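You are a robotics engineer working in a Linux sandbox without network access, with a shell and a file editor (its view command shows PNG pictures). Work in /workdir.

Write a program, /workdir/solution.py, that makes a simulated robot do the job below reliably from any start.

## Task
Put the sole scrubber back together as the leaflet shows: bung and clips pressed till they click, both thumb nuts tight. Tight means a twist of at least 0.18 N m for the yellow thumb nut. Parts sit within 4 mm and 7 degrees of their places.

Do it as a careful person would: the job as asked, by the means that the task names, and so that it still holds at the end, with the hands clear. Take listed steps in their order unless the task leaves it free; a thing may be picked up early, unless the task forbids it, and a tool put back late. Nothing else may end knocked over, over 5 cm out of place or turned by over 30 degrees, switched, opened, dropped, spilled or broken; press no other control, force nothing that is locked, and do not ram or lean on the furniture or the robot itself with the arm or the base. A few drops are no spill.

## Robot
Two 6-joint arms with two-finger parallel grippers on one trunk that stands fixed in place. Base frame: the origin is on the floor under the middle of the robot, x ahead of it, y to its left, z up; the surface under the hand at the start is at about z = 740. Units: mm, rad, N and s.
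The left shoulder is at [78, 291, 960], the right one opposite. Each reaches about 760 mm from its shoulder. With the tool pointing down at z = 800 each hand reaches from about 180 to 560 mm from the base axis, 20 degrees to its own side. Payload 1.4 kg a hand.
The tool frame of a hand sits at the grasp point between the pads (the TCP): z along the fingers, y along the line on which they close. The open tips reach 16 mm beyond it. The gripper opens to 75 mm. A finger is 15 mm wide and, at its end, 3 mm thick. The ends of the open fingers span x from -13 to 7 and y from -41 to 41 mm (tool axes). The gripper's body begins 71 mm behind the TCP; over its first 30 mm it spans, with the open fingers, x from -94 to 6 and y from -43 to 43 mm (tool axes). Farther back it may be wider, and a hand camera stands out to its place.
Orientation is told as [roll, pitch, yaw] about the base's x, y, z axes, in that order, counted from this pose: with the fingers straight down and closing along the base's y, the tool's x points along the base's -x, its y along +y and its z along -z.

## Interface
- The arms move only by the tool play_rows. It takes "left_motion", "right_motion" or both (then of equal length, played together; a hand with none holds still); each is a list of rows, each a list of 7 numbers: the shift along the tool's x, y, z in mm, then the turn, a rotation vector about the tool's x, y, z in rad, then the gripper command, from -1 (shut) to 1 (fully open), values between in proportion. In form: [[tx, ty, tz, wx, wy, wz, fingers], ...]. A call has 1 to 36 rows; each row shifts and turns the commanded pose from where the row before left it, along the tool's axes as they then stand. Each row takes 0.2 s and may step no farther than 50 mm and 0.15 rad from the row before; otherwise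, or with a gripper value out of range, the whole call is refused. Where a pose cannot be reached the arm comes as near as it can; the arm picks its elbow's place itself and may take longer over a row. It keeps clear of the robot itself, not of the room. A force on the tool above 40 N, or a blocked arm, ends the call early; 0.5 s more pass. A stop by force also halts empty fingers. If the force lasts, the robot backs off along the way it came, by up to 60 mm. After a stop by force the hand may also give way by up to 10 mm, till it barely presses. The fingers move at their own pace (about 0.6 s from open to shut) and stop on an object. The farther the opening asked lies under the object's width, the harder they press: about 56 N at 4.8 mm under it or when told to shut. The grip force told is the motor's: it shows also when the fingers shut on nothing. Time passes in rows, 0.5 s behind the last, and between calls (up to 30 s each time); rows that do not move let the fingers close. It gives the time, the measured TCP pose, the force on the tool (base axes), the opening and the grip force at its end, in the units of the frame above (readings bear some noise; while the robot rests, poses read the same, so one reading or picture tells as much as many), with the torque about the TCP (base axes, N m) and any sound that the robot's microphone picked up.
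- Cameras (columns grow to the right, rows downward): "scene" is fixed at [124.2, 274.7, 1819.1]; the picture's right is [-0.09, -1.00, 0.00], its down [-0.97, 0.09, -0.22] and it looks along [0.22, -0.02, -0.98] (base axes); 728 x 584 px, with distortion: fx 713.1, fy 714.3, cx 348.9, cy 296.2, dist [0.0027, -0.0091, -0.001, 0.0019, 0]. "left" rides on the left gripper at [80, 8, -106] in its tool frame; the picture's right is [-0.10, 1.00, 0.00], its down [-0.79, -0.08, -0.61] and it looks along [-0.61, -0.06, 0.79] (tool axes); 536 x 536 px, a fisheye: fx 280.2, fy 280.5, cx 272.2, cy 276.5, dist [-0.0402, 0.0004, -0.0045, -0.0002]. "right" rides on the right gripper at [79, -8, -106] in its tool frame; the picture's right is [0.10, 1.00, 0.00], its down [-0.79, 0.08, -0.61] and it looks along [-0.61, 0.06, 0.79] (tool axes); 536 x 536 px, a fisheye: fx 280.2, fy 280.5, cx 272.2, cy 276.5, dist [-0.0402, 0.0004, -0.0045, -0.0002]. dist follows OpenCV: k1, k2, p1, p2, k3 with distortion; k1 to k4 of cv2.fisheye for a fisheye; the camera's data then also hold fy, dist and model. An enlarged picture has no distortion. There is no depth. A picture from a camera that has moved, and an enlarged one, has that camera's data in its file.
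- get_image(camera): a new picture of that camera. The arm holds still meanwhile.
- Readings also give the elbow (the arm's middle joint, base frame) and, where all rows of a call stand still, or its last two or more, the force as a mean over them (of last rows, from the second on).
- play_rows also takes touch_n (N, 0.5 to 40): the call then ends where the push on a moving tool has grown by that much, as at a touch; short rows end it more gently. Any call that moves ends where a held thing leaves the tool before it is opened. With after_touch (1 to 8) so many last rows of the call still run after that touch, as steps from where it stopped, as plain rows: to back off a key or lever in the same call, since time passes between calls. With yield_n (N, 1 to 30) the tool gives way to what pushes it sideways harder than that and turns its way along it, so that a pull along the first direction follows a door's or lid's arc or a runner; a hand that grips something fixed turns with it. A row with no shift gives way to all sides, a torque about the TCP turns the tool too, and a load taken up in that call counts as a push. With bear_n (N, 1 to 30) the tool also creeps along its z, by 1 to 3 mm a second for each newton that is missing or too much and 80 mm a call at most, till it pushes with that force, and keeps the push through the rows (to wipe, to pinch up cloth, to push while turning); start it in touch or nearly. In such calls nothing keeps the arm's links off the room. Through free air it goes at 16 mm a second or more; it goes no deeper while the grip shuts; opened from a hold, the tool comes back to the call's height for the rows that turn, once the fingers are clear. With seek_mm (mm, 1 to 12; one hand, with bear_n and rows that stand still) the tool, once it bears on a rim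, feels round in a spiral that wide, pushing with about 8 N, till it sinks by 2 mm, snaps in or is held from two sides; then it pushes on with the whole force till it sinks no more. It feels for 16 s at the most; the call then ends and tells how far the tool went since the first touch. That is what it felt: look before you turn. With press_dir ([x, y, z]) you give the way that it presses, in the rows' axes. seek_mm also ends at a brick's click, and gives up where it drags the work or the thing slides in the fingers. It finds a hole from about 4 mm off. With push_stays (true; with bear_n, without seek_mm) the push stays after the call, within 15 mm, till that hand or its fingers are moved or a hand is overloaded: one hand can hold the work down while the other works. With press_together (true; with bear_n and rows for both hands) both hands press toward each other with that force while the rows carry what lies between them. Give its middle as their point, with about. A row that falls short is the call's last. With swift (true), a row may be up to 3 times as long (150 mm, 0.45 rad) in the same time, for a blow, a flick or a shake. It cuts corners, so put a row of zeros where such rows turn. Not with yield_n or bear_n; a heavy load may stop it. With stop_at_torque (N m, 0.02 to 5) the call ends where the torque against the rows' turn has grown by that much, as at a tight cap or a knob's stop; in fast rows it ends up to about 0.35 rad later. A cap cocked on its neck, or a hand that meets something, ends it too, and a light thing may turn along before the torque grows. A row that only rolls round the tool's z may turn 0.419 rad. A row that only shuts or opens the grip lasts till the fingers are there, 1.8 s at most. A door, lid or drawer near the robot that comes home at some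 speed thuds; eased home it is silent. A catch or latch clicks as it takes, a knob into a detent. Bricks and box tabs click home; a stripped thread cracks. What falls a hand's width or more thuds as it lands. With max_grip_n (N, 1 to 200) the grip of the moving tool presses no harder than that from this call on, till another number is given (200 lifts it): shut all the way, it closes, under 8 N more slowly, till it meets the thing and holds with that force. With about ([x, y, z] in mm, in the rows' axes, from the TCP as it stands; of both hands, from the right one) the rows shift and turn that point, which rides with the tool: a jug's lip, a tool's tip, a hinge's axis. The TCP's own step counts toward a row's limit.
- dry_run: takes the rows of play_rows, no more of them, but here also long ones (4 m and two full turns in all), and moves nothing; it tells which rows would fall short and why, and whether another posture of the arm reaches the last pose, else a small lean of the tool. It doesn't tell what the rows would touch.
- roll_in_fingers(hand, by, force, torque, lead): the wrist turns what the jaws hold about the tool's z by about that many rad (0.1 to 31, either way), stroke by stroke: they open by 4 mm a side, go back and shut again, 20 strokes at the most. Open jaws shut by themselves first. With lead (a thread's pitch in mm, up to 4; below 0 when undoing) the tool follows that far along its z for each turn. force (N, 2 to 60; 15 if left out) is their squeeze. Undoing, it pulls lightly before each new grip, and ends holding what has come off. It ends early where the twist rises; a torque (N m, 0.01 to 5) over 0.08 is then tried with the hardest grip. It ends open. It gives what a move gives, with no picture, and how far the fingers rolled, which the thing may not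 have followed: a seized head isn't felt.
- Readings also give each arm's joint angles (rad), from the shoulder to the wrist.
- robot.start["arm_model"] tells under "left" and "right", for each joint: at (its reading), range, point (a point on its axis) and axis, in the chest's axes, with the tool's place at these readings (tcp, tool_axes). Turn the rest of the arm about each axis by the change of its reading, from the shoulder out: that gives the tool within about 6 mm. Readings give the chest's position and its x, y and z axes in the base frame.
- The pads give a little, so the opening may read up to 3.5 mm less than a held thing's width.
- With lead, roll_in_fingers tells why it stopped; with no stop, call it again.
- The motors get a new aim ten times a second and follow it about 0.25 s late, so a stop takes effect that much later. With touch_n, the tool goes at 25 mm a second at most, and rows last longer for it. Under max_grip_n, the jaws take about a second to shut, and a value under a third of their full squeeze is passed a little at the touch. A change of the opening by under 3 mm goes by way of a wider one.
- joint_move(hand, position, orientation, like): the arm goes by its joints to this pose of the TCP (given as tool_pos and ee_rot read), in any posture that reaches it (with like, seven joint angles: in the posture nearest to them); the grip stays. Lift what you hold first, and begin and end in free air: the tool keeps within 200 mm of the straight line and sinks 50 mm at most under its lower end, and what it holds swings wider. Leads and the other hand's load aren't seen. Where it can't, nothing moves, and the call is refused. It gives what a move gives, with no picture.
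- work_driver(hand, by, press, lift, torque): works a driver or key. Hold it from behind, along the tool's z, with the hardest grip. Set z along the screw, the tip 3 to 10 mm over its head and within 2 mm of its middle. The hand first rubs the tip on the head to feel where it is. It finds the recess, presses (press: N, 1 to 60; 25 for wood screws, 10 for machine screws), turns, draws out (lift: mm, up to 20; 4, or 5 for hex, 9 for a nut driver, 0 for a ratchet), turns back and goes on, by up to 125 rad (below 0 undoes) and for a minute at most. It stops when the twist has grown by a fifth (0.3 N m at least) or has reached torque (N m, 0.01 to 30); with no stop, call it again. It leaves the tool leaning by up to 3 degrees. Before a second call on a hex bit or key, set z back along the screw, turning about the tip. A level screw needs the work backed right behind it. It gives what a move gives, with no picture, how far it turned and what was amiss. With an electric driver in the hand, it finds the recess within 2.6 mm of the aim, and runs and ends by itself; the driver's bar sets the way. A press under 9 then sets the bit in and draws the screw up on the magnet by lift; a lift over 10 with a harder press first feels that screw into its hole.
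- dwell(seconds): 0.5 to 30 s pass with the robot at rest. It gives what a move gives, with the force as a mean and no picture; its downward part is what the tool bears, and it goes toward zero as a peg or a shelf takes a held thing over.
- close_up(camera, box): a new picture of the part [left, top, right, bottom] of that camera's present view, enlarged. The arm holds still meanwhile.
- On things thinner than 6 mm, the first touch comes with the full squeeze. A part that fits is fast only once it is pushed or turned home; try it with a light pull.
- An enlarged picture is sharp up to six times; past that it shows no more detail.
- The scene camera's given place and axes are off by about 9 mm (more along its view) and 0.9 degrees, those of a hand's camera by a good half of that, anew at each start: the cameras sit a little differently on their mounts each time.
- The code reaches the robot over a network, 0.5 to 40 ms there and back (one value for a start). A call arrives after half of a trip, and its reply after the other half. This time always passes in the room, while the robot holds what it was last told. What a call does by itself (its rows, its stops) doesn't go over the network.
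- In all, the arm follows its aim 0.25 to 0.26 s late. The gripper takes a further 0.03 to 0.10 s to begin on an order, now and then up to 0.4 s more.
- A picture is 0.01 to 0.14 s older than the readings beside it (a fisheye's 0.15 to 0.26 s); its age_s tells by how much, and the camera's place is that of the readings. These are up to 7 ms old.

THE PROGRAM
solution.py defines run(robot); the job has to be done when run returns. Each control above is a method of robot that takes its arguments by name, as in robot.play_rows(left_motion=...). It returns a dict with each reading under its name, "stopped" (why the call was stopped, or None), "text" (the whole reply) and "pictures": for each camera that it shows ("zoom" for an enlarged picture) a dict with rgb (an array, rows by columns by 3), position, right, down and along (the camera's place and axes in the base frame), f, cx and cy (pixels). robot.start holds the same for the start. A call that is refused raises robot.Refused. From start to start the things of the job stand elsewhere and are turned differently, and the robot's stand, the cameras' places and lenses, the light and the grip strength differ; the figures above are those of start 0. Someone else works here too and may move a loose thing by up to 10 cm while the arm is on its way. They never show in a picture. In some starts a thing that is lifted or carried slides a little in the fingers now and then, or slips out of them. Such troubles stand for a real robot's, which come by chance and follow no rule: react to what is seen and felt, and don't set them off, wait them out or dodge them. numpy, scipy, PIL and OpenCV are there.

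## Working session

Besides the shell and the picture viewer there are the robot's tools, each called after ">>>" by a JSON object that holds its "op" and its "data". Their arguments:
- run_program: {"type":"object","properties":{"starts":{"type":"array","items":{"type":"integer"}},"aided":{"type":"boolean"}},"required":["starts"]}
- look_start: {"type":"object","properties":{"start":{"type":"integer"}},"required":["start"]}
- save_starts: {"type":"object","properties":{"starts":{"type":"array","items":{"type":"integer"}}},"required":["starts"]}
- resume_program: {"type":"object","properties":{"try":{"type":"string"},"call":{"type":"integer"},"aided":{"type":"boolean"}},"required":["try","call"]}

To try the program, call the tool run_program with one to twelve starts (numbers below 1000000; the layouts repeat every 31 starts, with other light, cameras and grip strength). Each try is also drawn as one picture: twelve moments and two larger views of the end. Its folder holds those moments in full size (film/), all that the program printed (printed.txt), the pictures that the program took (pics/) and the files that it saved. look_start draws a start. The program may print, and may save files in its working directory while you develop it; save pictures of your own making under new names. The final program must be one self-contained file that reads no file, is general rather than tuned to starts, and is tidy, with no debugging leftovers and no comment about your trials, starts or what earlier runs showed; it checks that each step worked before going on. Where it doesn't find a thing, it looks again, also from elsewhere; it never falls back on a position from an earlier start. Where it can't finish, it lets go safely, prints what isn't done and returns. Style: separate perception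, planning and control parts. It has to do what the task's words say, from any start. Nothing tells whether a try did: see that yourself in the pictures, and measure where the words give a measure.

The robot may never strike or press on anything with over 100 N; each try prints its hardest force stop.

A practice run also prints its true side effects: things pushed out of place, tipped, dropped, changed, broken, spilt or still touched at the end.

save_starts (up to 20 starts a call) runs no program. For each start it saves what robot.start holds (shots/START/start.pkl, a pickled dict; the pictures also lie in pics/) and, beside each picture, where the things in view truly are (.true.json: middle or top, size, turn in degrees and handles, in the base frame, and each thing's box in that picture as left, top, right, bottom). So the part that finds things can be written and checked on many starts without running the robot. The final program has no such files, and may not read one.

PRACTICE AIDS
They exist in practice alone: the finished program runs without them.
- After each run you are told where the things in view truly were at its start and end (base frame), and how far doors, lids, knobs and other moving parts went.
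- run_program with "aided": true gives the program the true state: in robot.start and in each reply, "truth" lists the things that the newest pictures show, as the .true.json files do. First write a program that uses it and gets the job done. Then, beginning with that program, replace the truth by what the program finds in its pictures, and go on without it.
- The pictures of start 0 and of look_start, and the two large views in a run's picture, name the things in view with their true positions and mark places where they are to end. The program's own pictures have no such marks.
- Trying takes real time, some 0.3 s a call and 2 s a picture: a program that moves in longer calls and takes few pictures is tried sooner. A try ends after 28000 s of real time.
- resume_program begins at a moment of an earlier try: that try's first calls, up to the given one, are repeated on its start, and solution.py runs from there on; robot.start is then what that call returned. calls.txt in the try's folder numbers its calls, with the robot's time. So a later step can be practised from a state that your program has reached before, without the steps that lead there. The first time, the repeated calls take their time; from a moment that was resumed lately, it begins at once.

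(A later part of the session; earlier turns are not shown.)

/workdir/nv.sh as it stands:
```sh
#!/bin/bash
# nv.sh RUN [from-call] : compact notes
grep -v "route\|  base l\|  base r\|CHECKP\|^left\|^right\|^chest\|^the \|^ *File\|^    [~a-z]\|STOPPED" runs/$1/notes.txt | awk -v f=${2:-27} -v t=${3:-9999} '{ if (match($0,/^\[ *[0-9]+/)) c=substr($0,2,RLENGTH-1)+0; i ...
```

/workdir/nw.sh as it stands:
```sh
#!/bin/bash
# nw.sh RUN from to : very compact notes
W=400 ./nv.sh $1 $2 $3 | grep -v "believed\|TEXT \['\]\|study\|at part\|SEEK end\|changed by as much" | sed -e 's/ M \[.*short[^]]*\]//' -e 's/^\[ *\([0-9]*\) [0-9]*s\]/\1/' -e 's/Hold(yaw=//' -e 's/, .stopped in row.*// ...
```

View /workdir/tmp/m.jpg

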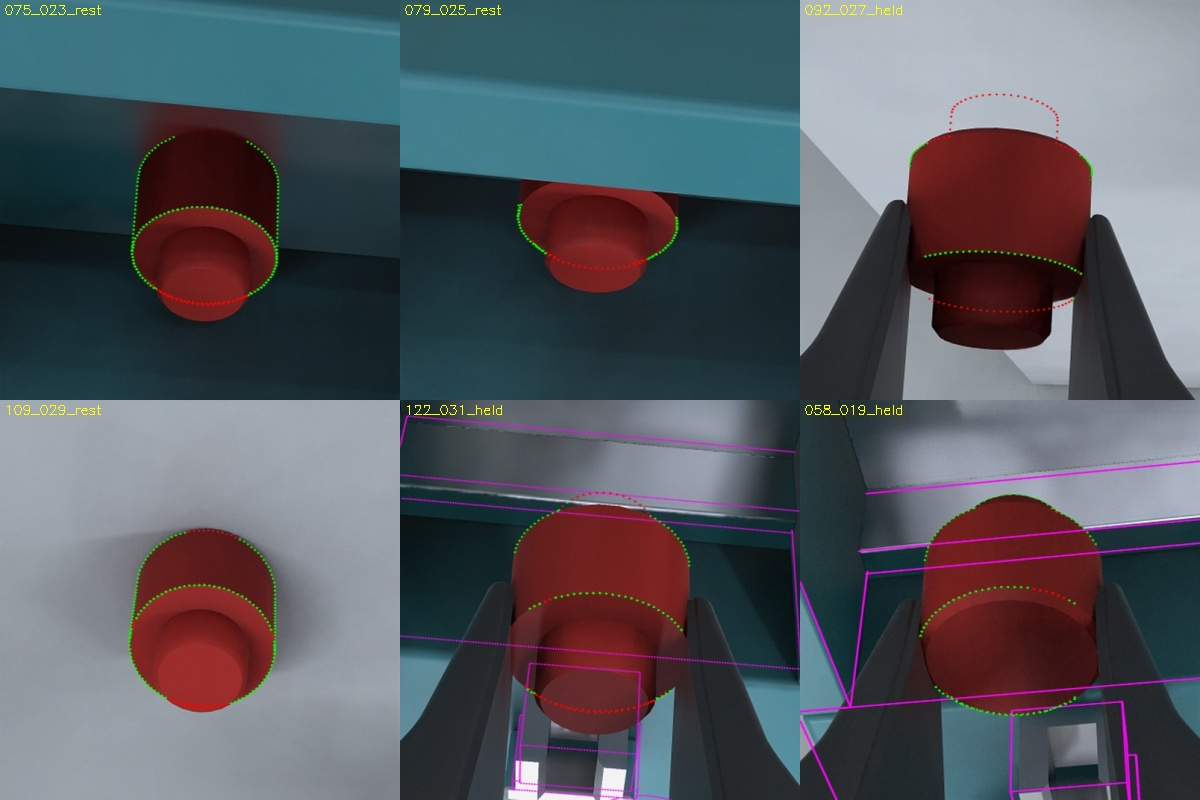

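```bash
cd /workdir && W=240 ./ins.sh 020_start141 020_start144 020_start150 020_start149 020_start137
```

```text
== 020_start141
41 bung: setdown
75 bung: E(0,2.6,6.9) P3:7.1 P26:-0.2 STOP:the arm was bl E(0,-0.9,6.3) P3:6.1 STOP:the arm was bl E(-0.2,1.4,6.3) P3:6.3 P26:-0.3 STOP:the arm was bl E(1.3,-3.8,5.9) P3:5.7 STOP:the arm was bl E(0.7,0.1,6) P3:6 P26:-0.8 STOP:the arm was bl
235 sieve:
238 sieve: E(5.5,-3.8,35.6) E(4.6,-3.9,35.8) E(2.4,2.8,28.2) P3:0.6 done 0.95 [0.8, 1.2, 0.4]
306 brush:
327 brush:
331 brush:
337 brush: setdown
371 brush: E(-3.5,0.5,9.6) E(-3.2,1.2,9.1) E(-2.1,0.1,10.7) E(-2.2,0.3,8.2) E(-2.9,0.2,8.6) E(-3.2,0.9,8.4) E(0.5,-0.1,9.1) E(1.1,0.7,5.1) P3:-0.7 done 0.89 [2.7, -0.1, -0.9]
511 clip: setdown
543 clip: E(-2.7,-0.2,9) P3:0.2 P12:-1.3* POP done 0.75 [-0.7, -0.4, 1.0]
581 clip: E(-1.4,-0.7,6.5) P3:-1.1* done 0.75 [-1.3, -0.3, -0.3]
617 clip: STOP:the force on t
622 clip: STOP:the force on t
627 clip: STOP:the force on t
632 clip: STOP:the force on t
637 clip: STOP:the force on t
642 clip: STOP:the force on t
647 clip: STOP:the force on t
652 clip: STOP:the force on t
657 clip: STOP:the force on t
662 clip: STOP:the force on t
667 clip: STOP:the force on t
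672 clip: STOP:the force on t
677 clip: STOP:the force on t
682 clip: STOP:the force on t
687 clip: STOP:the force on t
692 clip: STOP:the force on t STOP:the force on t STOP:the force on t STOP:the force on t
== 020_start144
39 bung: E(0.6,0.2,5.5) P3:5.5 P26:-1.1* done 0.97 [-0.2, 0.6, 0.3]
77 sieve: E(0.9,2.8,22.7) P3:-0.4 done 1.00 [0.3, 0.3, -1.3]
115 brush: E(0.2,0.7,3) P3:1.7 done 0.80 [-0.6, 0.5, 1.4]
148 clip: SHORT
164 clip:
185 clip: SHORT
199 clip: SHORT
215 clip: setdown
250 clip: E(-4,2.2,17.2) E(-4.3,-0.3,13.7) E(-0.8,-0.1,8.8) P3:0.1 P12:-1.7* done 0.73 [-0.7, -0.3, 0.3]
316 clip: SHORT
332 clip: SHORT
348 clip: SHORT
364 clip: SHORT
378 clip:
384 clip: SHORT
398 clip:
415 clip:
421 clip:
438 clip:
441 clip:
457 clip:
460 clip: setdown
500 clip:
508 clip: setdown
548 clip: setdown
== 020_start150
39 bung: setdown
75 bung: E(-0.3,0.5,5.9) P3:6.1 P26:-1.3* done 0.97 [-0.7, 1.3, 0.4]
113 sieve: setdown
145 sieve: E(1.1,4.3,24.6) P3:0.3 done 1.00 [0.7, 1.0, -0.1]
185 brush:
189 brush: setdown
227 brush: E(0.3,-0.2,9) E(-3.9,1.8,14.1) E(0.5,-0.8,8.7) E(-2.2,-0.3,8.3) E(-0.1,0.5,7.9) P3:4.5 P10:3.7 done 0.74 [-1.9, -0.4, 5.0]
335 brush: E(-0.3,-0.1,3.9) P3:0.7 done 0.75 [0.1, -0.2, 0.1]
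375 clip: E(0.2,1.7,17.6) E(4,-0.9,5.6) P3:0.1* done 0.81 [-0.9, -0.5, -0.6]
423 clip: STOP:the arm was bl STOP:the arm was bl STOP:the arm was bl STOP:the arm was bl STOP:the arm was bl STOP:the arm was bl STOP:the arm was bl STOP:the arm was bl STOP:the arm was bl STOP:the arm was bl STOP:the arm was bl STOP:the a
== 020_start149
39 bung: E(0.8,0.9,5.2) P3:4.9 P26:-3.8* done 0.99 [-0.2, 0.6, 0.3]
81 sieve: E(-1.7,4.1,23.2) P3:-0.1 done 1.00 [-1.2, 1.1, -0.2]
121 brush: E(1.3,1.6,8.6) E(-0.8,0.9,2.6) P3:1.2 done 0.77 [-0.1, -0.4, -0.0]
179 clip: E(3.1,2.4,16.8) E(2.5,0.4,8.8) P3:-1* done 0.88 [0.3, 0.7, -0.2]
231 clip: E(-1.9,0.6,7.2) P3:-0.6* done 0.96 [1.7, 0.4, -0.1]
267 brush: E(0.4,1.1,57.8) P3:0.2 done 0.46 [-0.1, -0.1, 0.3]
303 brush: E(-0.3,0.5,60) P3:-0.4 done 0.46 [-0.6, 0.1, 0.8]
345 nut: E(1.5,2.3,7) E(-0.2,0.1,2) P3:1.1 done 0.73 [0.1, 0.3, 0.7] Sleft/17/3.1/tilt/45.0 done 0.88 [0.3, 0.3, 5.5] STOP:the torque gre T0.5/-0.02 T1.0/0.1 T1.4/0.07 T1.2/0.27 T1.3/0.26 T1.3/0.18 T2.3/0.31 T2.4/0.35 T2.5/0.38 T3.2/0.44 T3
513 nut:
533 nut:
536 nut:
555 nut:
558 nut:
577 nut:
580 nut:
605 nut:
660 nut:
== 020_start137
39 bung: E(-0.6,0.7,5) P3:5.2 P26:-1.4* done 0.96 [-0.4, 0.7, 0.2]
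75 sieve:
87 sieve:
143 sieve:
197 sieve:
251 sieve:
307 sieve:
361 sieve:
416 sieve:
470 sieve:
524 sieve:
579 sieve:
635 sieve:
693 sieve:
749 sieve: setdown
786 sieve: E(1.3,0.8,25.6) P3:2.2 done 1.00 [0.5, 1.1, -0.0]
826 brush:
830 brush: E(0.6,-0.6,5.8) P3:4.1 P10:-3 done 0.77 [0.1, -0.2, 0.0]
870 clip: E(1.8,-0.1,7.5) P3:-1.1* done 0.90 [-0.5, -0.4, -0.8]
904 clip: setdown
938 clip: E(-2.7,0.1,8.8) P3:-1.4* done 0.90 [-1.6, 0.1, 0.3]
976 brush: E(0.1,0.6,56.3) P3:0.7 done 0.53 [-0.4, -0.1, 0.5]
1018 brush: E(0.8,0.8,57.8) P3:0.9 done 0.52 [-0.0, -0.2, 0.3]
1054 nut: E(0,0.6,0.5) P3:0.6 done 0.79 [-0.3, 0.5, 0.8] Sleft/17/2.6/tilt/15.0 done 0.84 [-0.4, 0.2, 4.0] STOP:the torque gre T1.2/0.21 T1.8/0.23 T2.4/0.24 T2.5/0.34 T3.0/0.42 T3.4/0.42 T2.9/0.42 T2.0/0.25 T2.4/0.27 T3.6/0.51 done 0.78 [-0
1202 nut: E(-0.4,0.3,1.2) P3:1.4 done 0.75 [-0.2, 0.6, 0.7] Sleft/17/2.6/tilt/15.0 done 0.83 [-0.5, 0.1, 4.2] STOP:the torque gre T2.1/0.2 T2.2/0.23 T2.7/0.3 T3.1/0.37 T3.3/0.46 T3.7/0.51 done 0.74 [-0.6, 0.4, 0.1]
1352 bottle: E(0.3,0.5,9.2) P3:-0.2 done 0.80 [-0.7, -1.6, 1.3]
```

```bash
cd /workdir && WW=200 ./nw.sh 020_start141 41 240 | cut -c1-200
```

```text
41 overview 0.93 264 [-0. -0.02 0. 19.38 -2.26 2.19]
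41 leaflet [-265. 120. -72.] 0 0.74
41 drain bung [-237. -39.] yaw 0 lean 0 s 0.92;
41 sieve [-164. -136.] yaw 0 lean 0 s 0.89;
41 roller brush [-247. 56.] yaw 5 lean 0 s 0.91;
41 axle clip [157. 60.] yaw 25 lean 0 s 0.87; [-333. -97.] yaw 165 lean 0 s 0.85;
41 side brush [272. 51.] yaw 0 lean 0 s 0.86; [318. 187.] yaw 0 lean 0 s 0.86;
41 thumb nut [ -72. -110.] yaw 0 lean 0 s 0.92; [310. -87.] yaw 0 lean 0 s 0.92;
41 soap bottle [192. -60.] yaw 0 lean 0 s 0.82;
41 PLAN drain bung [-236.9 -38.78 -52. ] cost 2.2 ('left', 45, 42.0) [ 80. -162. -72.]
45 rest drain bung share 0.82 amount 138 [-0.05 0.06 1.57] [ 1.42 -2.75 0.2 ]
56 gripped 20.2 of 22 [-2.24 0.07 -0.11] 53.1
64 held drain bung share 0.92 amount 87 [-0.22 -0.04 0. ] [-0.7 0.25 -0.46]
70 set down off [-0.36 0.34 -5.17] rot [0.33 0.03 0.11] F [0.6, 0.0, 1.7] []
75 PLAN drain bung [ 80. -162. -61.] cost 0.8 ('left', 22, 42.0) [ 0. -39. -59.]
79 rest drain bung share 0.96 amount 203 [ 0.01 0.03 90.25] [-0.17 0.66 -0.01]
84 gripped 20.5 of 22 [-0.62 -0.04 1.27] 53.1
92 held drain bung share 0.79 amount 73 [-0.36 -0.84 0.12] [-0.54 0.36 -0.14]
100 settled off [-0.12 0.45 8.33] rot [0.23 0.02 0.07] F [3.6, -2.0, -0.4] []
102 entered off [0.04 2.56 6.93] rot [ 0.68 0.12 -0.05] F [-3.2, 3.3, 2.4] []
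104 pressed 3 off [0.07 2.2 7.12] rot [ 0.51 0.11 -0.05] F [-2.9, 2.7, 0.7] []
106 pressed 26 off [ 1.61 -4.44 -0.25] rot [-1.02 -0.13 -0.22] F [-2.6, 2.1, 24.1] []
108 TEXT ['stopped in row 3 (left hand): the arm was blocked']
120 settled off [-0.01 -0.04 7.48] rot [-0.02 0.04 -0.08] F [3.3, -2.2, -0.3] []
122 entered off [ 0. -0.91 6.32] rot [ 0.05 0.02 -0.01] F [-0.4, 0.7, 7.3] []
124 pressed 3 off [ 0.83 -0.99 6.09] rot [-0.23 -0.02 -0.09] F [-2.9, 2.5, 8.4] []
126 TEXT ['stopped in row 8 (left hand): the arm was blocked']
138 settled off [-0.15 0.44 10.97] rot [-0.02 0.11 -0.01] F [-5.8, 3.6, -0.2] []
140 entered off [-0.2 1.37 6.3 ] rot [0.04 0.05 0.04] F [-1.3, 0.7, 7.7] []
142 pressed 3 off [-0.13 0.85 6.27] rot [0.19 0.08 0.02] F [4.8, -3.0, 3.1] []
144 pressed 26 off [ 1.31 -5.2 -0.34] rot [-1.13 -0.26 0.03] F [-1.6, 2.4, 24.4] []
146 TEXT ['stopped in row 3 (left hand): the arm was blocked']
158 settled off [ 0.24 -2.94 7.66] rot [-0.58 -0.13 -0.01] F [3.8, -2.0, -0.4] []
160 entered off [ 1.31 -3.82 5.89] rot [-0.54 -0.1 -0.04] F [-4.7, 4.8, 7.0] []
162 pressed 3 off [ 1.35 -4.08 5.67] rot [-1.12 -0.2 -0.03] F [-5.1, 2.7, 7.4] []
164 TEXT ['stopped in row 8 (left hand): the arm was blocked']
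174 held drain bung share 0.79 amount 73 [-0.09 0.03 -0. ] [-0.04 0.01 0.09]
182 settled off [ 0.03 -0.5 8.28] rot [-0.16 0.09 -0.05] F [-4.5, 3.3, -1.1] []
184 entered off [0.71 0.13 6.02] rot [ 0. 0.1 -0.02] F [-3.9, 2.3, 4.3] []
186 pressed 3 off [ 0.2 -0.56 6. ] rot [-0.02 0.03 0.04] F [2.6, -2.5, 3.6] []
188 pressed 26 off [ 2.53 -6.53 -0.79] rot [-1.27 -0.54 -0.39] F [-0.7, -0.2, 24.0] []
190 TEXT ['stopped in row 3 (left hand): the arm was blocked']
202 settled off [-0.18 -1.38 8.23] rot [-0.4 -0.06 0.05] F [0.3, 0.2, -0.7] []
204 entered off [-1.01 -1.27 5.65] rot [-0.37 -0.02 0.05] F [-2.3, 1.1, 6.9] []
206 pressed 3 off [-1. -1.67 5.3 ] rot [-0.07 0.28 0.06] F [-2.8, 2.5, 5.5] []
208 pressed 26 off [ 1.52 -7.64 -1.33] rot [-1.29 0.27 0.02] F [-0.1, 0.5, 25.8] []
210 TEXT ['stopped in row 3 (left hand): the arm was blocked']
222 settled off [ 0.38 -0.11 9.82] rot [-0.17 0.04 -0.11] F [-1.5, 0.9, -0.2] []
224 entered off [-1.25 1.25 4.05] rot [ 0.01 -0.03 0.04] F [-0.8, 0.6, 6.2] []
226 pressed 3 off [-0.53 1.03 4.01] rot [0.5 0.11 0.08] F [3.8, -1.5, 4.7] []
228 TEXT ['heard: snap']
228 pressed 26 off [ 1.57 -5.17 -7.45] rot [-0.89 0.15 -0.02] F [1.9, 0.4, 24.4] ['snap']
235 done drain bung share 0.91 amount 136 [ 0.07 0.15 -0.01] [-0.18 0.55 0.43]
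235 TRUE [ 0.23 -40.11 -47.18] yaw -28 tilt 1 [753.0, 775.0]
235 PLAN sieve [-164. -136. -64.] cost 0.3 ('left', 30, 26.0) [ 0. -39. -35.]
238 PLAN sieve [-214.5 -153. -64. ] cost 0.3 ('left', 30, 26.0) [ 0. -39. -35.]
```

```bash
cd /workdir && WW=200 ./nw.sh 020_start141 600 640; grep -a "^\[ 6[12][0-9]" runs/020_start141/notes.txt | cut -c1-330 | head -30
```

```text
606 settled off [ 0.88 -0.44 20.61] rot [-0.22 -0.24 0.02] F [0.2, 0.4, 0.0] ['snap', 'pop']
608 entered off [-1.43 -0.74 6.54] rot [ 0.01 -0.14 0.06] F [1.9, 1.0, 1.1] ['snap', 'pop']
610 TEXT ['heard: snap']
610 pressed 3 off [ 0.9 -0.28 -1.15] rot [0.09 0.04 0.33] F [2.2, 1.3, 6.6] ['snap']
617 done axle clip share 0.75 amount 120 [-0.49 -1.55 0.28] [-1.32 -0.33 -0.29]
617 TRUE [ 66.99 -40.46 16.76] yaw 180 tilt 0 [812.0, 839.0]
617 PLAN axle clip [-333.32 -97.11 -58.45] cost 4.4 ('left', 53, 48.0) [ 110. -162. -72.]
619 TEXT ['stopped in row 22 (right hand): the force on the tool passed its limit at 50 N (the readings are from after the stop)']
619 RECOVER right 48.0 [434.37 146.75 191.9 ]
622 PLAN axle clip [-333.32 -97.11 -58.45] cost 4.4 ('left', 53, 48.0) [ 110. -162. -72.]
624 TEXT ['stopped in row 6 (right hand): the force on the tool passed its limit at 48 N (the readings are from after the stop)']
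624 RECOVER right 55.0 [427.78 147.73 196.51]
627 PLAN axle clip [-333.32 -97.11 -58.45] cost 4.4 ('left', 53, 48.0) [ 110. -162. -72.]
629 TEXT ['stopped in row 6 (right hand): the force on the tool passed its limit at 50 N (the readings are from after the stop)']
629 RECOVER right 61.8 [422.84 144.47 204.89]
632 PLAN axle clip [-333.32 -97.11 -58.45] cost 4.4 ('left', 53, 48.0) [ 110. -162. -72.]
634 TEXT ['stopped in row 6 (right hand): the force on the tool passed its limit at 47 N (the readings are from after the stop)']
634 RECOVER right 68.9 [420.56 142.04 207.19]
637 PLAN axle clip [-333.32 -97.11 -58.45] cost 4.4 ('left', 53, 48.0) [ 110. -162. -72.]
639 TEXT ['stopped in row 5 (right hand): the force on the tool passed its limit at 50 N (the readings are from after the stop)']
639 RECOVER right 74.8 [418.51 139.5 210.64]
[ 610 1196s] TEXT ['heard: snap'] {'heard': 'snap', 'stops so far': 6}
[ 610 1196s]     pressed 3 off [ 0.9  -0.28 -1.15] rot [0.09 0.04 0.33] F [2.2, 1.3, 6.6] M [-0.18, 0.24, -0.15] open 26.8 short [-0.12 -0.35  0.34  0.06 -0.02  0.21] ['snap']
[ 616 1204s]   base right share 0.94 amount 316 True [ 0.02 -0.02  0.03] [ 0.25 -0.61  0.03] chi 1.9
[ 617 1206s]   done axle clip share 0.75 amount 120 [-0.49 -1.55  0.28] [-1.32 -0.33 -0.29]
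[ 617 1206s]     TRUE [-332.27 -116.1   -56.24] yaw 157 tilt 0 [740.0, 767.0] {}
[ 617 1206s]     TRUE [ 66.99 -40.46  16.76] yaw 180 tilt 0 [812.0, 839.0] {}
[ 617 1206s] CHECKPOINT step
[ 617 1206s] PLAN axle clip [-333.32  -97.11  -58.45] cost 4.4 ('left', 53, 48.0) [ 110. -162.  -72.]
[ 617 1207s] route right 4 -1.75
[ 619 1212s] STOPPED stopped in row 22 (right hand): the force on the tool passed its limit at 50 N (the readings are from after the stop); the commanded pose is now the measured one
[ 619 1212s] TEXT ['stopped in row 22 (right hand): the force on the tool passed its limit at 50 N (the readings are from after the stop); the commanded pose is now the measured one'] {'stops so far': '7, the hardest at 50 N'}
[ 619 1212s] RECOVER right 48.0 [434.37 146.75 191.9 ]
[ 622 1215s] PLAN axle clip [-333.32  -97.11  -58.45] cost 4.4 ('left', 53, 48.0) [ 110. -162.  -72.]
[ 622 1215s] route right 2 -2.24
[ 624 1217s] STOPPED stopped in row 6 (right hand): the force on the tool passed its limit at 48 N (the readings are from after the stop); the commanded pose is now the measured one
[ 624 1217s] TEXT ['stopped in row 6 (right hand): the force on the tool passed its limit at 48 N (the readings are from after the stop); the commanded pose is now the measured one'] {'stops so far': '8, the hardest at 50 N'}
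[ 624 1217s] RECOVER right 55.0 [427.78 147.73 196.51]
[ 627 1220s] PLAN axle clip [-333.32  -97.11  -58.45] cost 4.4 ('left', 53, 48.0) [ 110. -162.  -72.]
[ 627 1220s] route right 2 -2.44
[ 629 1222s] STOPPED stopped in row 6 (right hand): the force on the tool passed its limit at 50 N (the readings are from after the stop); the commanded pose is now the measured one
[ 629 1222s] TEXT ['stopped in row 6 (right hand): the force on the tool passed its limit at 50 N (the readings are from after the stop); the commanded pose is now the measured one'] {'stops so far': '9, the hardest at 50 N'}
[ 629 1222s] RECOVER right 61.8 [422.84 144.47 204.89]
```

```bash
cd /workdir && grep -a "route\|PLAN\|STOPPED\|RECOVER\|gripped\|rest \|held " runs/020_start150/notes.txt | awk '{ if (match($0,/^\[ *[0-9]+/)) c=substr($0,2,RLENGTH-1)+0; if (c>=420 && c<=470) print }' | cut -c1-200; echo; WW=200 ./nw.sh 020_start150 185 345 | grep -v settled
```

```text
[ 423  895s] PLAN axle clip [-162.21   90.85  -58.45] cost 4.6 ('right', 'askew', 37) [-100. -162.  -72.]
[ 423  897s] route right 2 1.0
[ 427  916s]   rest axle clip share 0.79 amount 69 [23.18 85.67  4.02] [-12.02   2.56   9.79]
[ 427  920s] route right 3 0.5
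[ 443  940s] gripped 17.7 of 17 [-2.5  -1.1  -0.46] 59.6
[ 447  945s] route right 2 -30.15
[ 449  952s] STOPPED stopped in row 16 (right hand): the arm was blocked; the commanded pose is now the measured one
[ 449  952s] RECOVER right 15.8 [-160.49  -19.99  -40.11]
[ 452  957s] route right 2 -30.15
[ 454  963s] STOPPED stopped in row 11 (right hand): the arm was blocked; the commanded pose is now the measured one
[ 454  963s] RECOVER right 15.8 [-158.22  -59.12  -38.71]
[ 457  967s] route right 2 -30.15
[ 459  972s] STOPPED stopped in row 10 (right hand): the arm was blocked; the commanded pose is now the measured one
[ 459  972s] RECOVER right 15.8 [-158.22  -86.42  -37.07]
[ 462  977s] route right 2 -30.15
[ 464  981s] STOPPED stopped in row 10 (right hand): the arm was blocked; the commanded pose is now the measured one
[ 464  981s] RECOVER right 15.8 [-155.98 -100.62  -36.91]
[ 467  987s] route right 2 -30.15
[ 469  991s] STOPPED stopped in row 9 (right hand): the arm was blocked; the commanded pose is now the measured one
[ 469  991s] RECOVER right 15.8 [-156.67 -109.76  -36.95]

185 done sieve share 1.00 amount 200 [0.01 0.03 0. ] [ 0.67 1. -0.11]
185 TRUE [ 2.14 -41.08 -24.69] yaw 180 tilt 0 [778.0, 794.0]
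185 PLAN roller brush [-269.65 53.29 -48.9 ] cost 2.8 ('right', 'askew', 28) [380. 48. -48.9]
189 rest roller brush share 0.35 amount 40 [ 0. -0. -0.62] [-1.52 -3.05 0.26]
189 PLAN roller brush [-292.76 50.25 -48.64] cost 3.3 ('right', 'askew', 28) [380. 48. -48.9]
193 rest roller brush share 0.42 amount 38 [ 0. -0.01 -8. ] [-1.92 -8.52 -0.01]
206 gripped 7.4 of 8 [-0.99 -2.01 0.33] 60.1
214 held roller brush share 0.10 amount 2 [ 0. -0. -0.01] [-0.09 -0.01 -0.08]
222 set down off [-0.95 -1.52 -6.91] rot [-0.26 0.31 -0.1 ] F [-0.3, 1.0, 0.3] []
227 PLAN roller brush [380. 48. -48.9] cost 0.3 ('right', 15, 67.0) [ 0. -39. 8.]
231 rest roller brush share 0.75 amount 89 [-0.01 -0. -0.95] [-0.61 1.22 0.53]
244 gripped 46.5 of 47 [-0.62 -1.07 0.89] 59.6
252 held roller brush share 0.68 amount 71 [-0.06 -1.32 -0.22] [ 4.29 -0.18 -0.11]
262 entered off [ 0.28 -0.23 8.98] rot [0.21 0.03 0.08] F [-0.3, -1.8, 2.0] []
276 entered off [-3.9 1.75 14.14] rot [ 0.26 0.72 -0.22] F [-0.8, 0.3, 6.5] []
290 entered off [ 0.53 -0.81 8.69] rot [ 0.03 -0.14 -0.04] F [-2.6, -0.8, 3.2] []
304 entered off [-2.2 -0.29 8.33] rot [-0.05 0.32 0.13] F [-1.9, -0.1, 3.0] []
314 held roller brush share 0.63 amount 66 [-0. 0.02 0.04] [-0.31 0.05 -0.17]
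324 entered off [-0.13 0.47 7.87] rot [-0.23 0.06 0.15] F [0.5, -0.1, 3.8] []
326 pressed 3 off [-0.07 0.2 4.48] rot [-0.06 0.26 -0.04] F [0.2, -0.6, 8.2] []
328 pressed 10 off [ 0.43 -0.03 3.69] rot [-0.07 0.16 -0.13] F [0.2, -0.7, 14.3] []
335 done roller brush share 0.74 amount 82 [-0.38 2.55 -0.15] [-1.95 -0.37 5.05]
335 TRUE [ -2.14 -40.97 14.45] yaw -0 tilt 12 [792.0, 858.0]
335 PLAN roller brush [ -1.95 -39.37 13.05] cost 0.1 ('right', 15, 67.0) [ 0. -39. 8.]
339 rest roller brush share 0.74 amount 89 [ -4.02 -0.6 -179.79] [ 2.25 -0.08 6.43]
```

View /workdir/runs/020_start150/film.png

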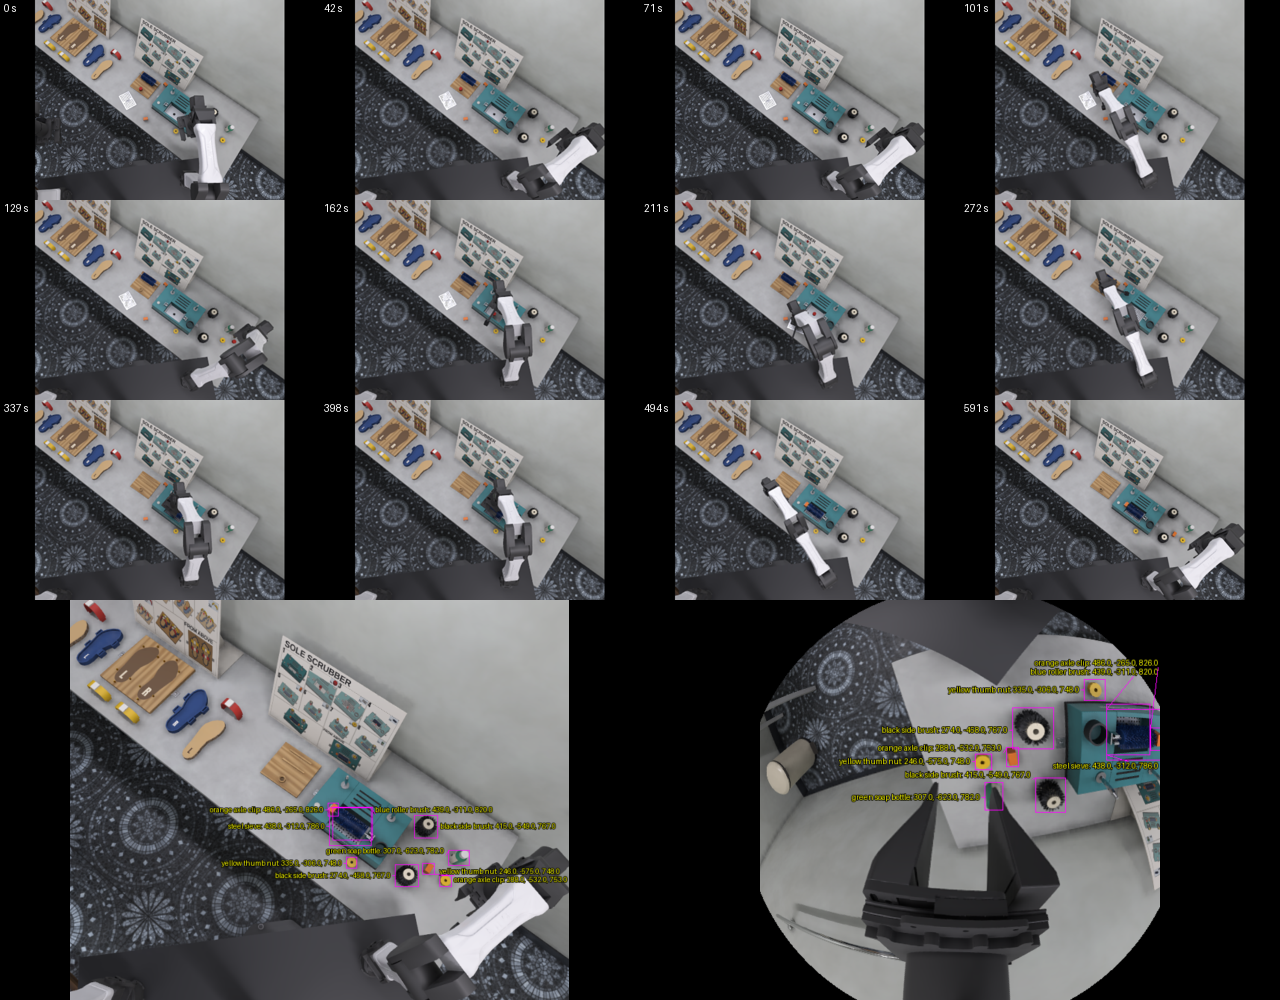

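```bash
cd /workdir && cat dev.py; cat src/b_arm.py; sed -n 1,140p src/g_calib.py | grep -n "def solve" -A28; ls runs/020_start150/ck | tail -12
```

```text
import sys,json,glob,pickle,os
sys.path.insert(0,'/workdir/src')
for f in sorted(glob.glob('/workdir/src/[a-x]_*.py')): exec(compile(open(f).read(),f,'exec'))
exec(compile(open('/workdir/src/z_main.py').read(),'/workdir/src/z_main.py','exec'))
np.set_printoptions(precision=2,suppress=True,linewidth=170)
def loadpic(f):
    d=json.load(open(f[:-4]+'.json')); d['rgb']=cv2.imread(f)[:,:,::-1]; return d
def loadview(f): return View(loadpic(f))
def loadstart(s): return pickle.load(open(f'/workdir/shots/{s}/start.pkl','rb'))
def truth(s):
    seen={}
    for f in glob.glob(f'/workdir/shots/{s%31}/pics/*.true.json'):
        for t in json.load(open(f))['things']: seen[(t['name'],tuple(t['centre']))]=t
    return list(seen.values())
def montage(ims,cols,out,size=None):
    if size: ims=[cv2.resize(i,None,fx=size/max(i.shape[:2]),fy=size/max(i.shape[:2]),interpolation=cv2.INTER_AREA) for i in ims]
    H=max(i.shape[0] for i in ims);W=max(i.shape[1] for i in ims)
    rows=(len(ims)+cols-1)//cols
    M=np.zeros((rows*H,cols*W,3),np.uint8)
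    for k,im in enumerate(ims): M[k//cols*H:k//cols*H+im.shape[0],k%cols*W:k%cols*W+im.shape[1]]=im
    cv2.imwrite(out,M[:,:,::-1])
exec(compile(open('/workdir/exp/harness.py').read(),'/workdir/exp/harness.py','exec'))
class Replay:
    """Serves a try's recorded replies in order."""
    class Refused(Exception): pass
    def __init__(s,run,calls=0):
        D=pickle.load(open(f'/workdir/runs/{run}/log.pkl','rb')); s.start=D['start']; s.log={c:(n,kw,r) for c,n,kw,r in D['log']}; s.calls=calls; DEV['robot']=s
    def reply(s,c):
        r=s.log[c][2]; return {**r,'pictures':{k:{**p,'rgb':cv2.imdecode(p['rgb'],1)} for k,p in r['pictures'].items()}}
    def __getattr__(s,name):
        def call(**kw):
            s.calls+=1; assert s.log[s.calls][0]==name,(s.calls,name,s.log[s.calls][0]); return s.reply(s.calls)
        return call


# The robot keeps some balls round its open hand (middle, radius) off its own body (boxes with a margin).
HAND_BALLS = np.array([(x, side * y, z, radius) for side in (-1, 1) for x, y, z, radius in (
    (-2, 34, 9, 21), (-6, 38, -14, 26), (-3, 50, -53, 25), (-44, 41, -45, 30), (-82, 47, -60, 29), (-8, 25, -75, 26),
    (89, 9, -121, 24), (55, 3, -120, 21), (-46, 0, -121, 43), (-43, 0, -190, 43), (-44, 0, -240, 40))], float)
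OWN_BODY = (((-75, -424, 798), (151, 424, 854), 0), ((-45, 0, 850), (-45, 0, 1400), 75),
            *(((62, y, 850), (62, y, 967), 50) for y in (-300, 300)))


class Kinematics:
    """Closed-form kinematics of one arm, built from the robot's own arm model."""

    JOINTS = [0, 1, 3, 4, 5, 6]

    def __init__(self, start, hand):
        model = start["arm_model"][hand]
        chest = Pose(np.array(start["chest axes"], float).T, start["chest position"])
        self.at = np.array(model["at"])[self.JOINTS]
        self.limits = np.array(model["range"])[self.JOINTS]
        self.points = chest(np.array(model["point"])[self.JOINTS])
        self.axes = unit(np.array(model["axis"])[self.JOINTS] @ chest.R.T)
        u, _, vt = np.linalg.svd(chest.R @ np.array(model["tool_axes"]).T)
        self.tool = Pose(u @ vt, chest(model["tcp"]))
        self.foot = self.points[0]
        self.roll_sense = np.sign(self.axes[5] @ self.tool.R[:, 2])
        self.normal = self.axes[1]
        self.radial = np.cross(self.normal, UP)
        self.cross = self.points[4] + self.axes[4] * ((self.points[5] - self.points[4]) @ self.axes[4])
        self.shoulder, elbow, wrist, cross = (self._flat(p - self.foot) for p in (*self.points[1:4], self.cross))
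        self.upper, self.fore, self.palm = elbow - self.shoulder, wrist - elbow, cross - wrist

    def _flat(self, v):
        return v @ UP + 1j * (v @ self.radial)

    def tool_at(self, q):
        R, p = np.eye(3), np.zeros(3)
        for point, axis, angle in zip(self.points, self.axes, q - self.at):
            step = turn(axis * angle)
            R, p = R @ step, p + R @ (point - step @ point)
        return Pose(R, p) @ self.tool

    def solve(self, R, p):
        """Joint angles for stacks of tool poses, and how many mm of reach are left at each."""
        change = R @ self.tool.R.T
        cross = p + change @ (self.cross - self.tool.p) - self.foot
        swing = wrap(np.arctan2(cross[:, 1], cross[:, 0]) - math.atan2(self.radial[1], self.radial[0]))
        change = Rotation.from_rotvec(-swing[:, None] * UP).as_matrix() @ change
        yaw_axis, roll_axis = self.axes[4], self.axes[5]
        roll_now = change @ roll_axis
        side = np.cross(yaw_axis, roll_axis) @ self.normal
        lean = math.atan2(roll_axis @ self.normal, abs(side))
        yaw = (np.arcsin(np.clip(roll_now @ self.normal, -1, 1)) - lean) * np.sign(side)
        yawed = Rotation.from_rotvec(yaw[:, None] * yaw_axis).as_matrix()
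        pitch = np.angle(self._flat(roll_now) / self._flat(yawed @ roll_axis))
        pitched = Rotation.from_rotvec(pitch[:, None] * self.normal).as_matrix()
        roll = Rotation.from_matrix(np.swapaxes(pitched @ yawed, 1, 2) @ change).as_rotvec() @ roll_axis
        wrist = cross[:, 2] + 1j * np.hypot(cross[:, 0], cross[:, 1]) - self.palm * np.exp(1j * pitch) - self.shoulder
        a, b, span = abs(self.upper), abs(self.fore), np.abs(wrist)
        bend = np.arccos(np.clip((span ** 2 - a * a - b * b) / (2 * a * b), -1, 1))
        lift = wrap(np.angle(wrist) - np.angle(a + b * np.exp(1j * bend)) - np.angle(self.upper))
        elbow = bend - np.angle(self.fore / self.upper)
        q = self.at + np.stack([swing * self.axes[0, 2], lift, elbow, pitch - lift - elbow, yaw, roll], -1)
        return wrap(q), a + b - span

    def room(self, q):
        """For a stack of joint angles, how far the hand is from the body and the joints from their stops (3 mm a degree)."""
        balls = self.tool(HAND_BALLS[:, :3])
        for point, axis, angles in list(zip(self.points, self.axes, (q - self.at).T))[::-1]:
            balls = (balls - point) @ Rotation.from_rotvec(-angles[:, None] * axis).as_matrix() + point
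        gaps = [np.linalg.norm(balls - np.clip(balls, low, high), axis=-1) - margin for low, high, margin in OWN_BODY]
        stops = np.degrees(np.minimum(q - self.limits[:, 0], self.limits[:, 1] - q)) * 3
        return np.minimum((np.min(gaps, axis=0) - HAND_BALLS[:, 3]).min(axis=1) - 3, stops.min(axis=1))

    def joints_of(self, pose):
        return self.solve(pose.R[None], pose.p[None])[0][0]
62:    def solve(self, hand, tools):
63-        """The joint readings that truly give these tool poses, and the slack in mm that is left at each."""
64-        stand, arm = self.stand(hand).inv(), self.arms[hand]
65-        joints, reach = arm.solve(stand.R @ np.array([tool.R for tool in tools]), stand([tool.p for tool in tools]))
66-        joints = joints - self.state[self.JOINT_ERRORS[hand]]
67-        joints = joints - wrist_sag(joints)
68-        return joints, np.minimum(reach, arm.room(joints))
69-
70-    def shot(self, capture):
71-        view = View(capture.picture)
72-        view.pose = self.camera(capture.hand, capture.joints)
73-        return Shot(view, capture.white, [(gripper_solids(capture.opening), self.tool(capture.hand, capture.joints)),
74-                                          (TRUNK, self.stand())])
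75-
76-    def moved(self, hand, travel):
77-        """The joints' errors change a little with the way that they travel."""
78-        errors = self.JOINT_ERRORS[hand]
79-        self.covariance[errors, errors] += np.diag(np.minimum(travel / 0.5, 1) * 0.0035 ** 2)
80-
81-    def set_camera(self, hand, fingers):
82-        """Takes the camera's error from a fit of the fingers in the tool's frame."""
83-        errors = self.CAMERA_ERRORS[hand]
84-        self.state[errors] = fingers.pose.twist
85-        self.covariance[errors, errors] = fingers.covariance + spread_of(0.002, 0.5)
86-
87-    def set_scrubber(self, pose):
88-        """Moves the work frame to a first guess of the scrubber's pose."""
89-        placed = self.stand().inv() @ pose
90-        self.state[[0, 1, 3]] = *placed.p[:2], placed.yaw
339_shot_rest.pkl
356_hover.pkl
356_shot_held.pkl
375_shot_done.pkl
375_step.pkl
379_shot_rest.pkl
394_hover.pkl
394_shot_held.pkl
423_shot_done.pkl
423_step.pkl
427_shot_rest.pkl
536_shot_held.pkl
```

```bash
cd /workdir && grep -a "route\|PLAN\|STOPPED\|RECOVER\|gripped\|rest \|held \|SHORT\|study\|at part\|drag\|set down\|search" runs/020_start144/notes.txt | awk '{ if (match($0,/^\[ *[0-9]+/)) c=substr($0,2,RLENGTH-1)+0; if (c>=148 && c<=250) print }' | cut -c1-260
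```

```text
[ 148  394s] PLAN axle clip [ -87.11 -186.    -58.45] cost 2.6 ('left', 'askew', 64) [230. -42. -72.]
[ 148  411s] PLAN axle clip [ 132.89 -189.11  -58.45] cost 3.4 ('left', 'askew', 64) [230. -42. -72.]
[ 148  413s] route left 2 1.0
[ 151  441s] study axle clip 0.88 [1.87 0.93 0.  ]
[ 152  443s]   rest axle clip share 0.86 amount 104 [-0.01 -0.01 -3.26] [-1.03  0.54 -0.38]
[ 152  448s] route left 2 1.0
[ 160  461s] SHORT left hand would fall short: row 3 (row 3: the arm would meet the robot's body; short by 4.0 mm and 0.0 rad; no clear posture reaches the last pose from here; it does with the tool turned by [-0.192, 0.175, 0.0] rad about the base axes)
[ 161  462s] RECOVER left 40.0 [ -84.75 -179.94  -32.25]
[ 164  481s] PLAN axle clip [ -86.28 -184.52  -58.83] cost 3.5 ('left', 'askew', 64) [230. -42. -72.]
[ 164  499s] PLAN axle clip [ 132.89 -189.11  -58.45] cost 3.4 ('left', 'askew', 64) [230. -42. -72.]
[ 164  500s] route left 2 1.0
[ 167  531s] study axle clip 0.88 [1.87 1.87 0.  ]
[ 168  534s]   rest axle clip share 0.77 amount 80 [-0.2  -0.34  2.06] [ 0.44  0.08 -2.78]
[ 168  539s] route left 3 1.0
[ 179  553s] at part [-0.16  0.19 -1.49] 0.37
[ 180  555s] gripped 30.4 of 28 [0.59 1.52 1.13] 52.2
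[ 185  572s] PLAN axle clip [ -86.28 -184.52  -58.83] cost 3.6 ('left', 'askew', 48) [230. -42. -72.]
[ 185  591s] PLAN axle clip [ 135.12 -187.11  -61.23] cost 4.4 ('left', 'askew', 64) [230. -42. -72.]
[ 185  592s] route left 2 1.0
[ 188  622s] study axle clip 0.88 [0.93 0.   0.38]
[ 189  625s]   rest axle clip share 0.88 amount 92 [-0.03 -0.04  1.49] [-0.86  0.52 -1.1 ]
[ 189  636s] route left 2 1.0
[ 195  645s] SHORT left hand would fall short: row 3 (row 3: the arm would meet the robot's body; short by 4.0 mm and 0.0 rad; no clear posture reaches the last pose from here; it does with the tool turned by [-0.192, 0.175, 0.0] rad about the base axes)
[ 196  646s] RECOVER left 48.0 [ -84.54 -180.25  -35.37]
[ 199  675s] PLAN axle clip [ 135.12 -187.11  -61.23] cost 4.6 ('left', 'askew', 64) [230. -42. -72.]
[ 199  702s] PLAN axle clip [ -86.21 -184.    -59.55] cost 4.5 ('left', 'askew', 48) [230. -42. -72.]
[ 199  704s] route left 2 1.0
[ 202  728s] study axle clip 0.88 [ 0.93 -0.93  1.1 ]
[ 203  730s]   rest axle clip share 0.86 amount 90 [-0.03 -0.04  1.74] [-1.21  0.13 -1.6 ]
[ 203  735s] route left 2 1.0
[ 211  747s] SHORT left hand would fall short: row 2, 3 (row 2: the arm would meet the robot's body; short by 4.0 mm and 0.0 rad; no clear posture reaches the last pose from here; it does with the tool turned by [-0.192, 0.192, 0.0] rad about the base axes)
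[ 212  747s] RECOVER left 48.0 [ -84.75 -177.25  -29.86]
[ 215  789s] PLAN axle clip [ 135.12 -187.11  -61.23] cost 4.4 ('left', 'askew', 64) [230. -42. -72.]
[ 215  822s] PLAN axle clip [ -86.5  -184.8   -60.05] cost 5.5 ('left', 'askew', 64) [230. -42. -72.]
[ 215  823s] route left 2 1.0
[ 218  851s] study axle clip 0.87 [-6.53 -0.93  2.78]
[ 219  853s]   rest axle clip share 0.82 amount 86 [-0.22 -0.33  0.56] [ 1.88  0.93 -2.88]
[ 219  859s] route left 3 1.0
[ 228  872s] at part [-0.68  0.09 -0.36] 0.17
[ 229  873s] gripped 27.6 of 28 [-1.3  -0.93 -1.19] 52.7
[ 233  878s] route left 2 1.0
[ 237  900s]   held axle clip share 0.19 amount 28 [-4.62 -3.31  0.29] [ 0.99 -2.73  0.37]
[ 245  912s]     set down off [ 0.83  0.75 -2.44] rot [-0.01 -0.25 -0.02] F [0.7, 0.2, 1.2] M [0.02, 0.02, -0.05] open 27.4 short [ 0.08  0.24  0.19 -0.21  0.13  0.1 ] []
[ 250  916s] PLAN axle clip [230.   -42.   -58.45] cost 0.1 ('right', 15, 48.0) [ 66. -39.   0.]
[ 250  942s] PLAN axle clip [ -86.5  -184.8   -60.05] cost 5.3 ('left', 'askew', 48) [ 260. -102.  -72.]
[ 250  942s] route left 3 1.0
```

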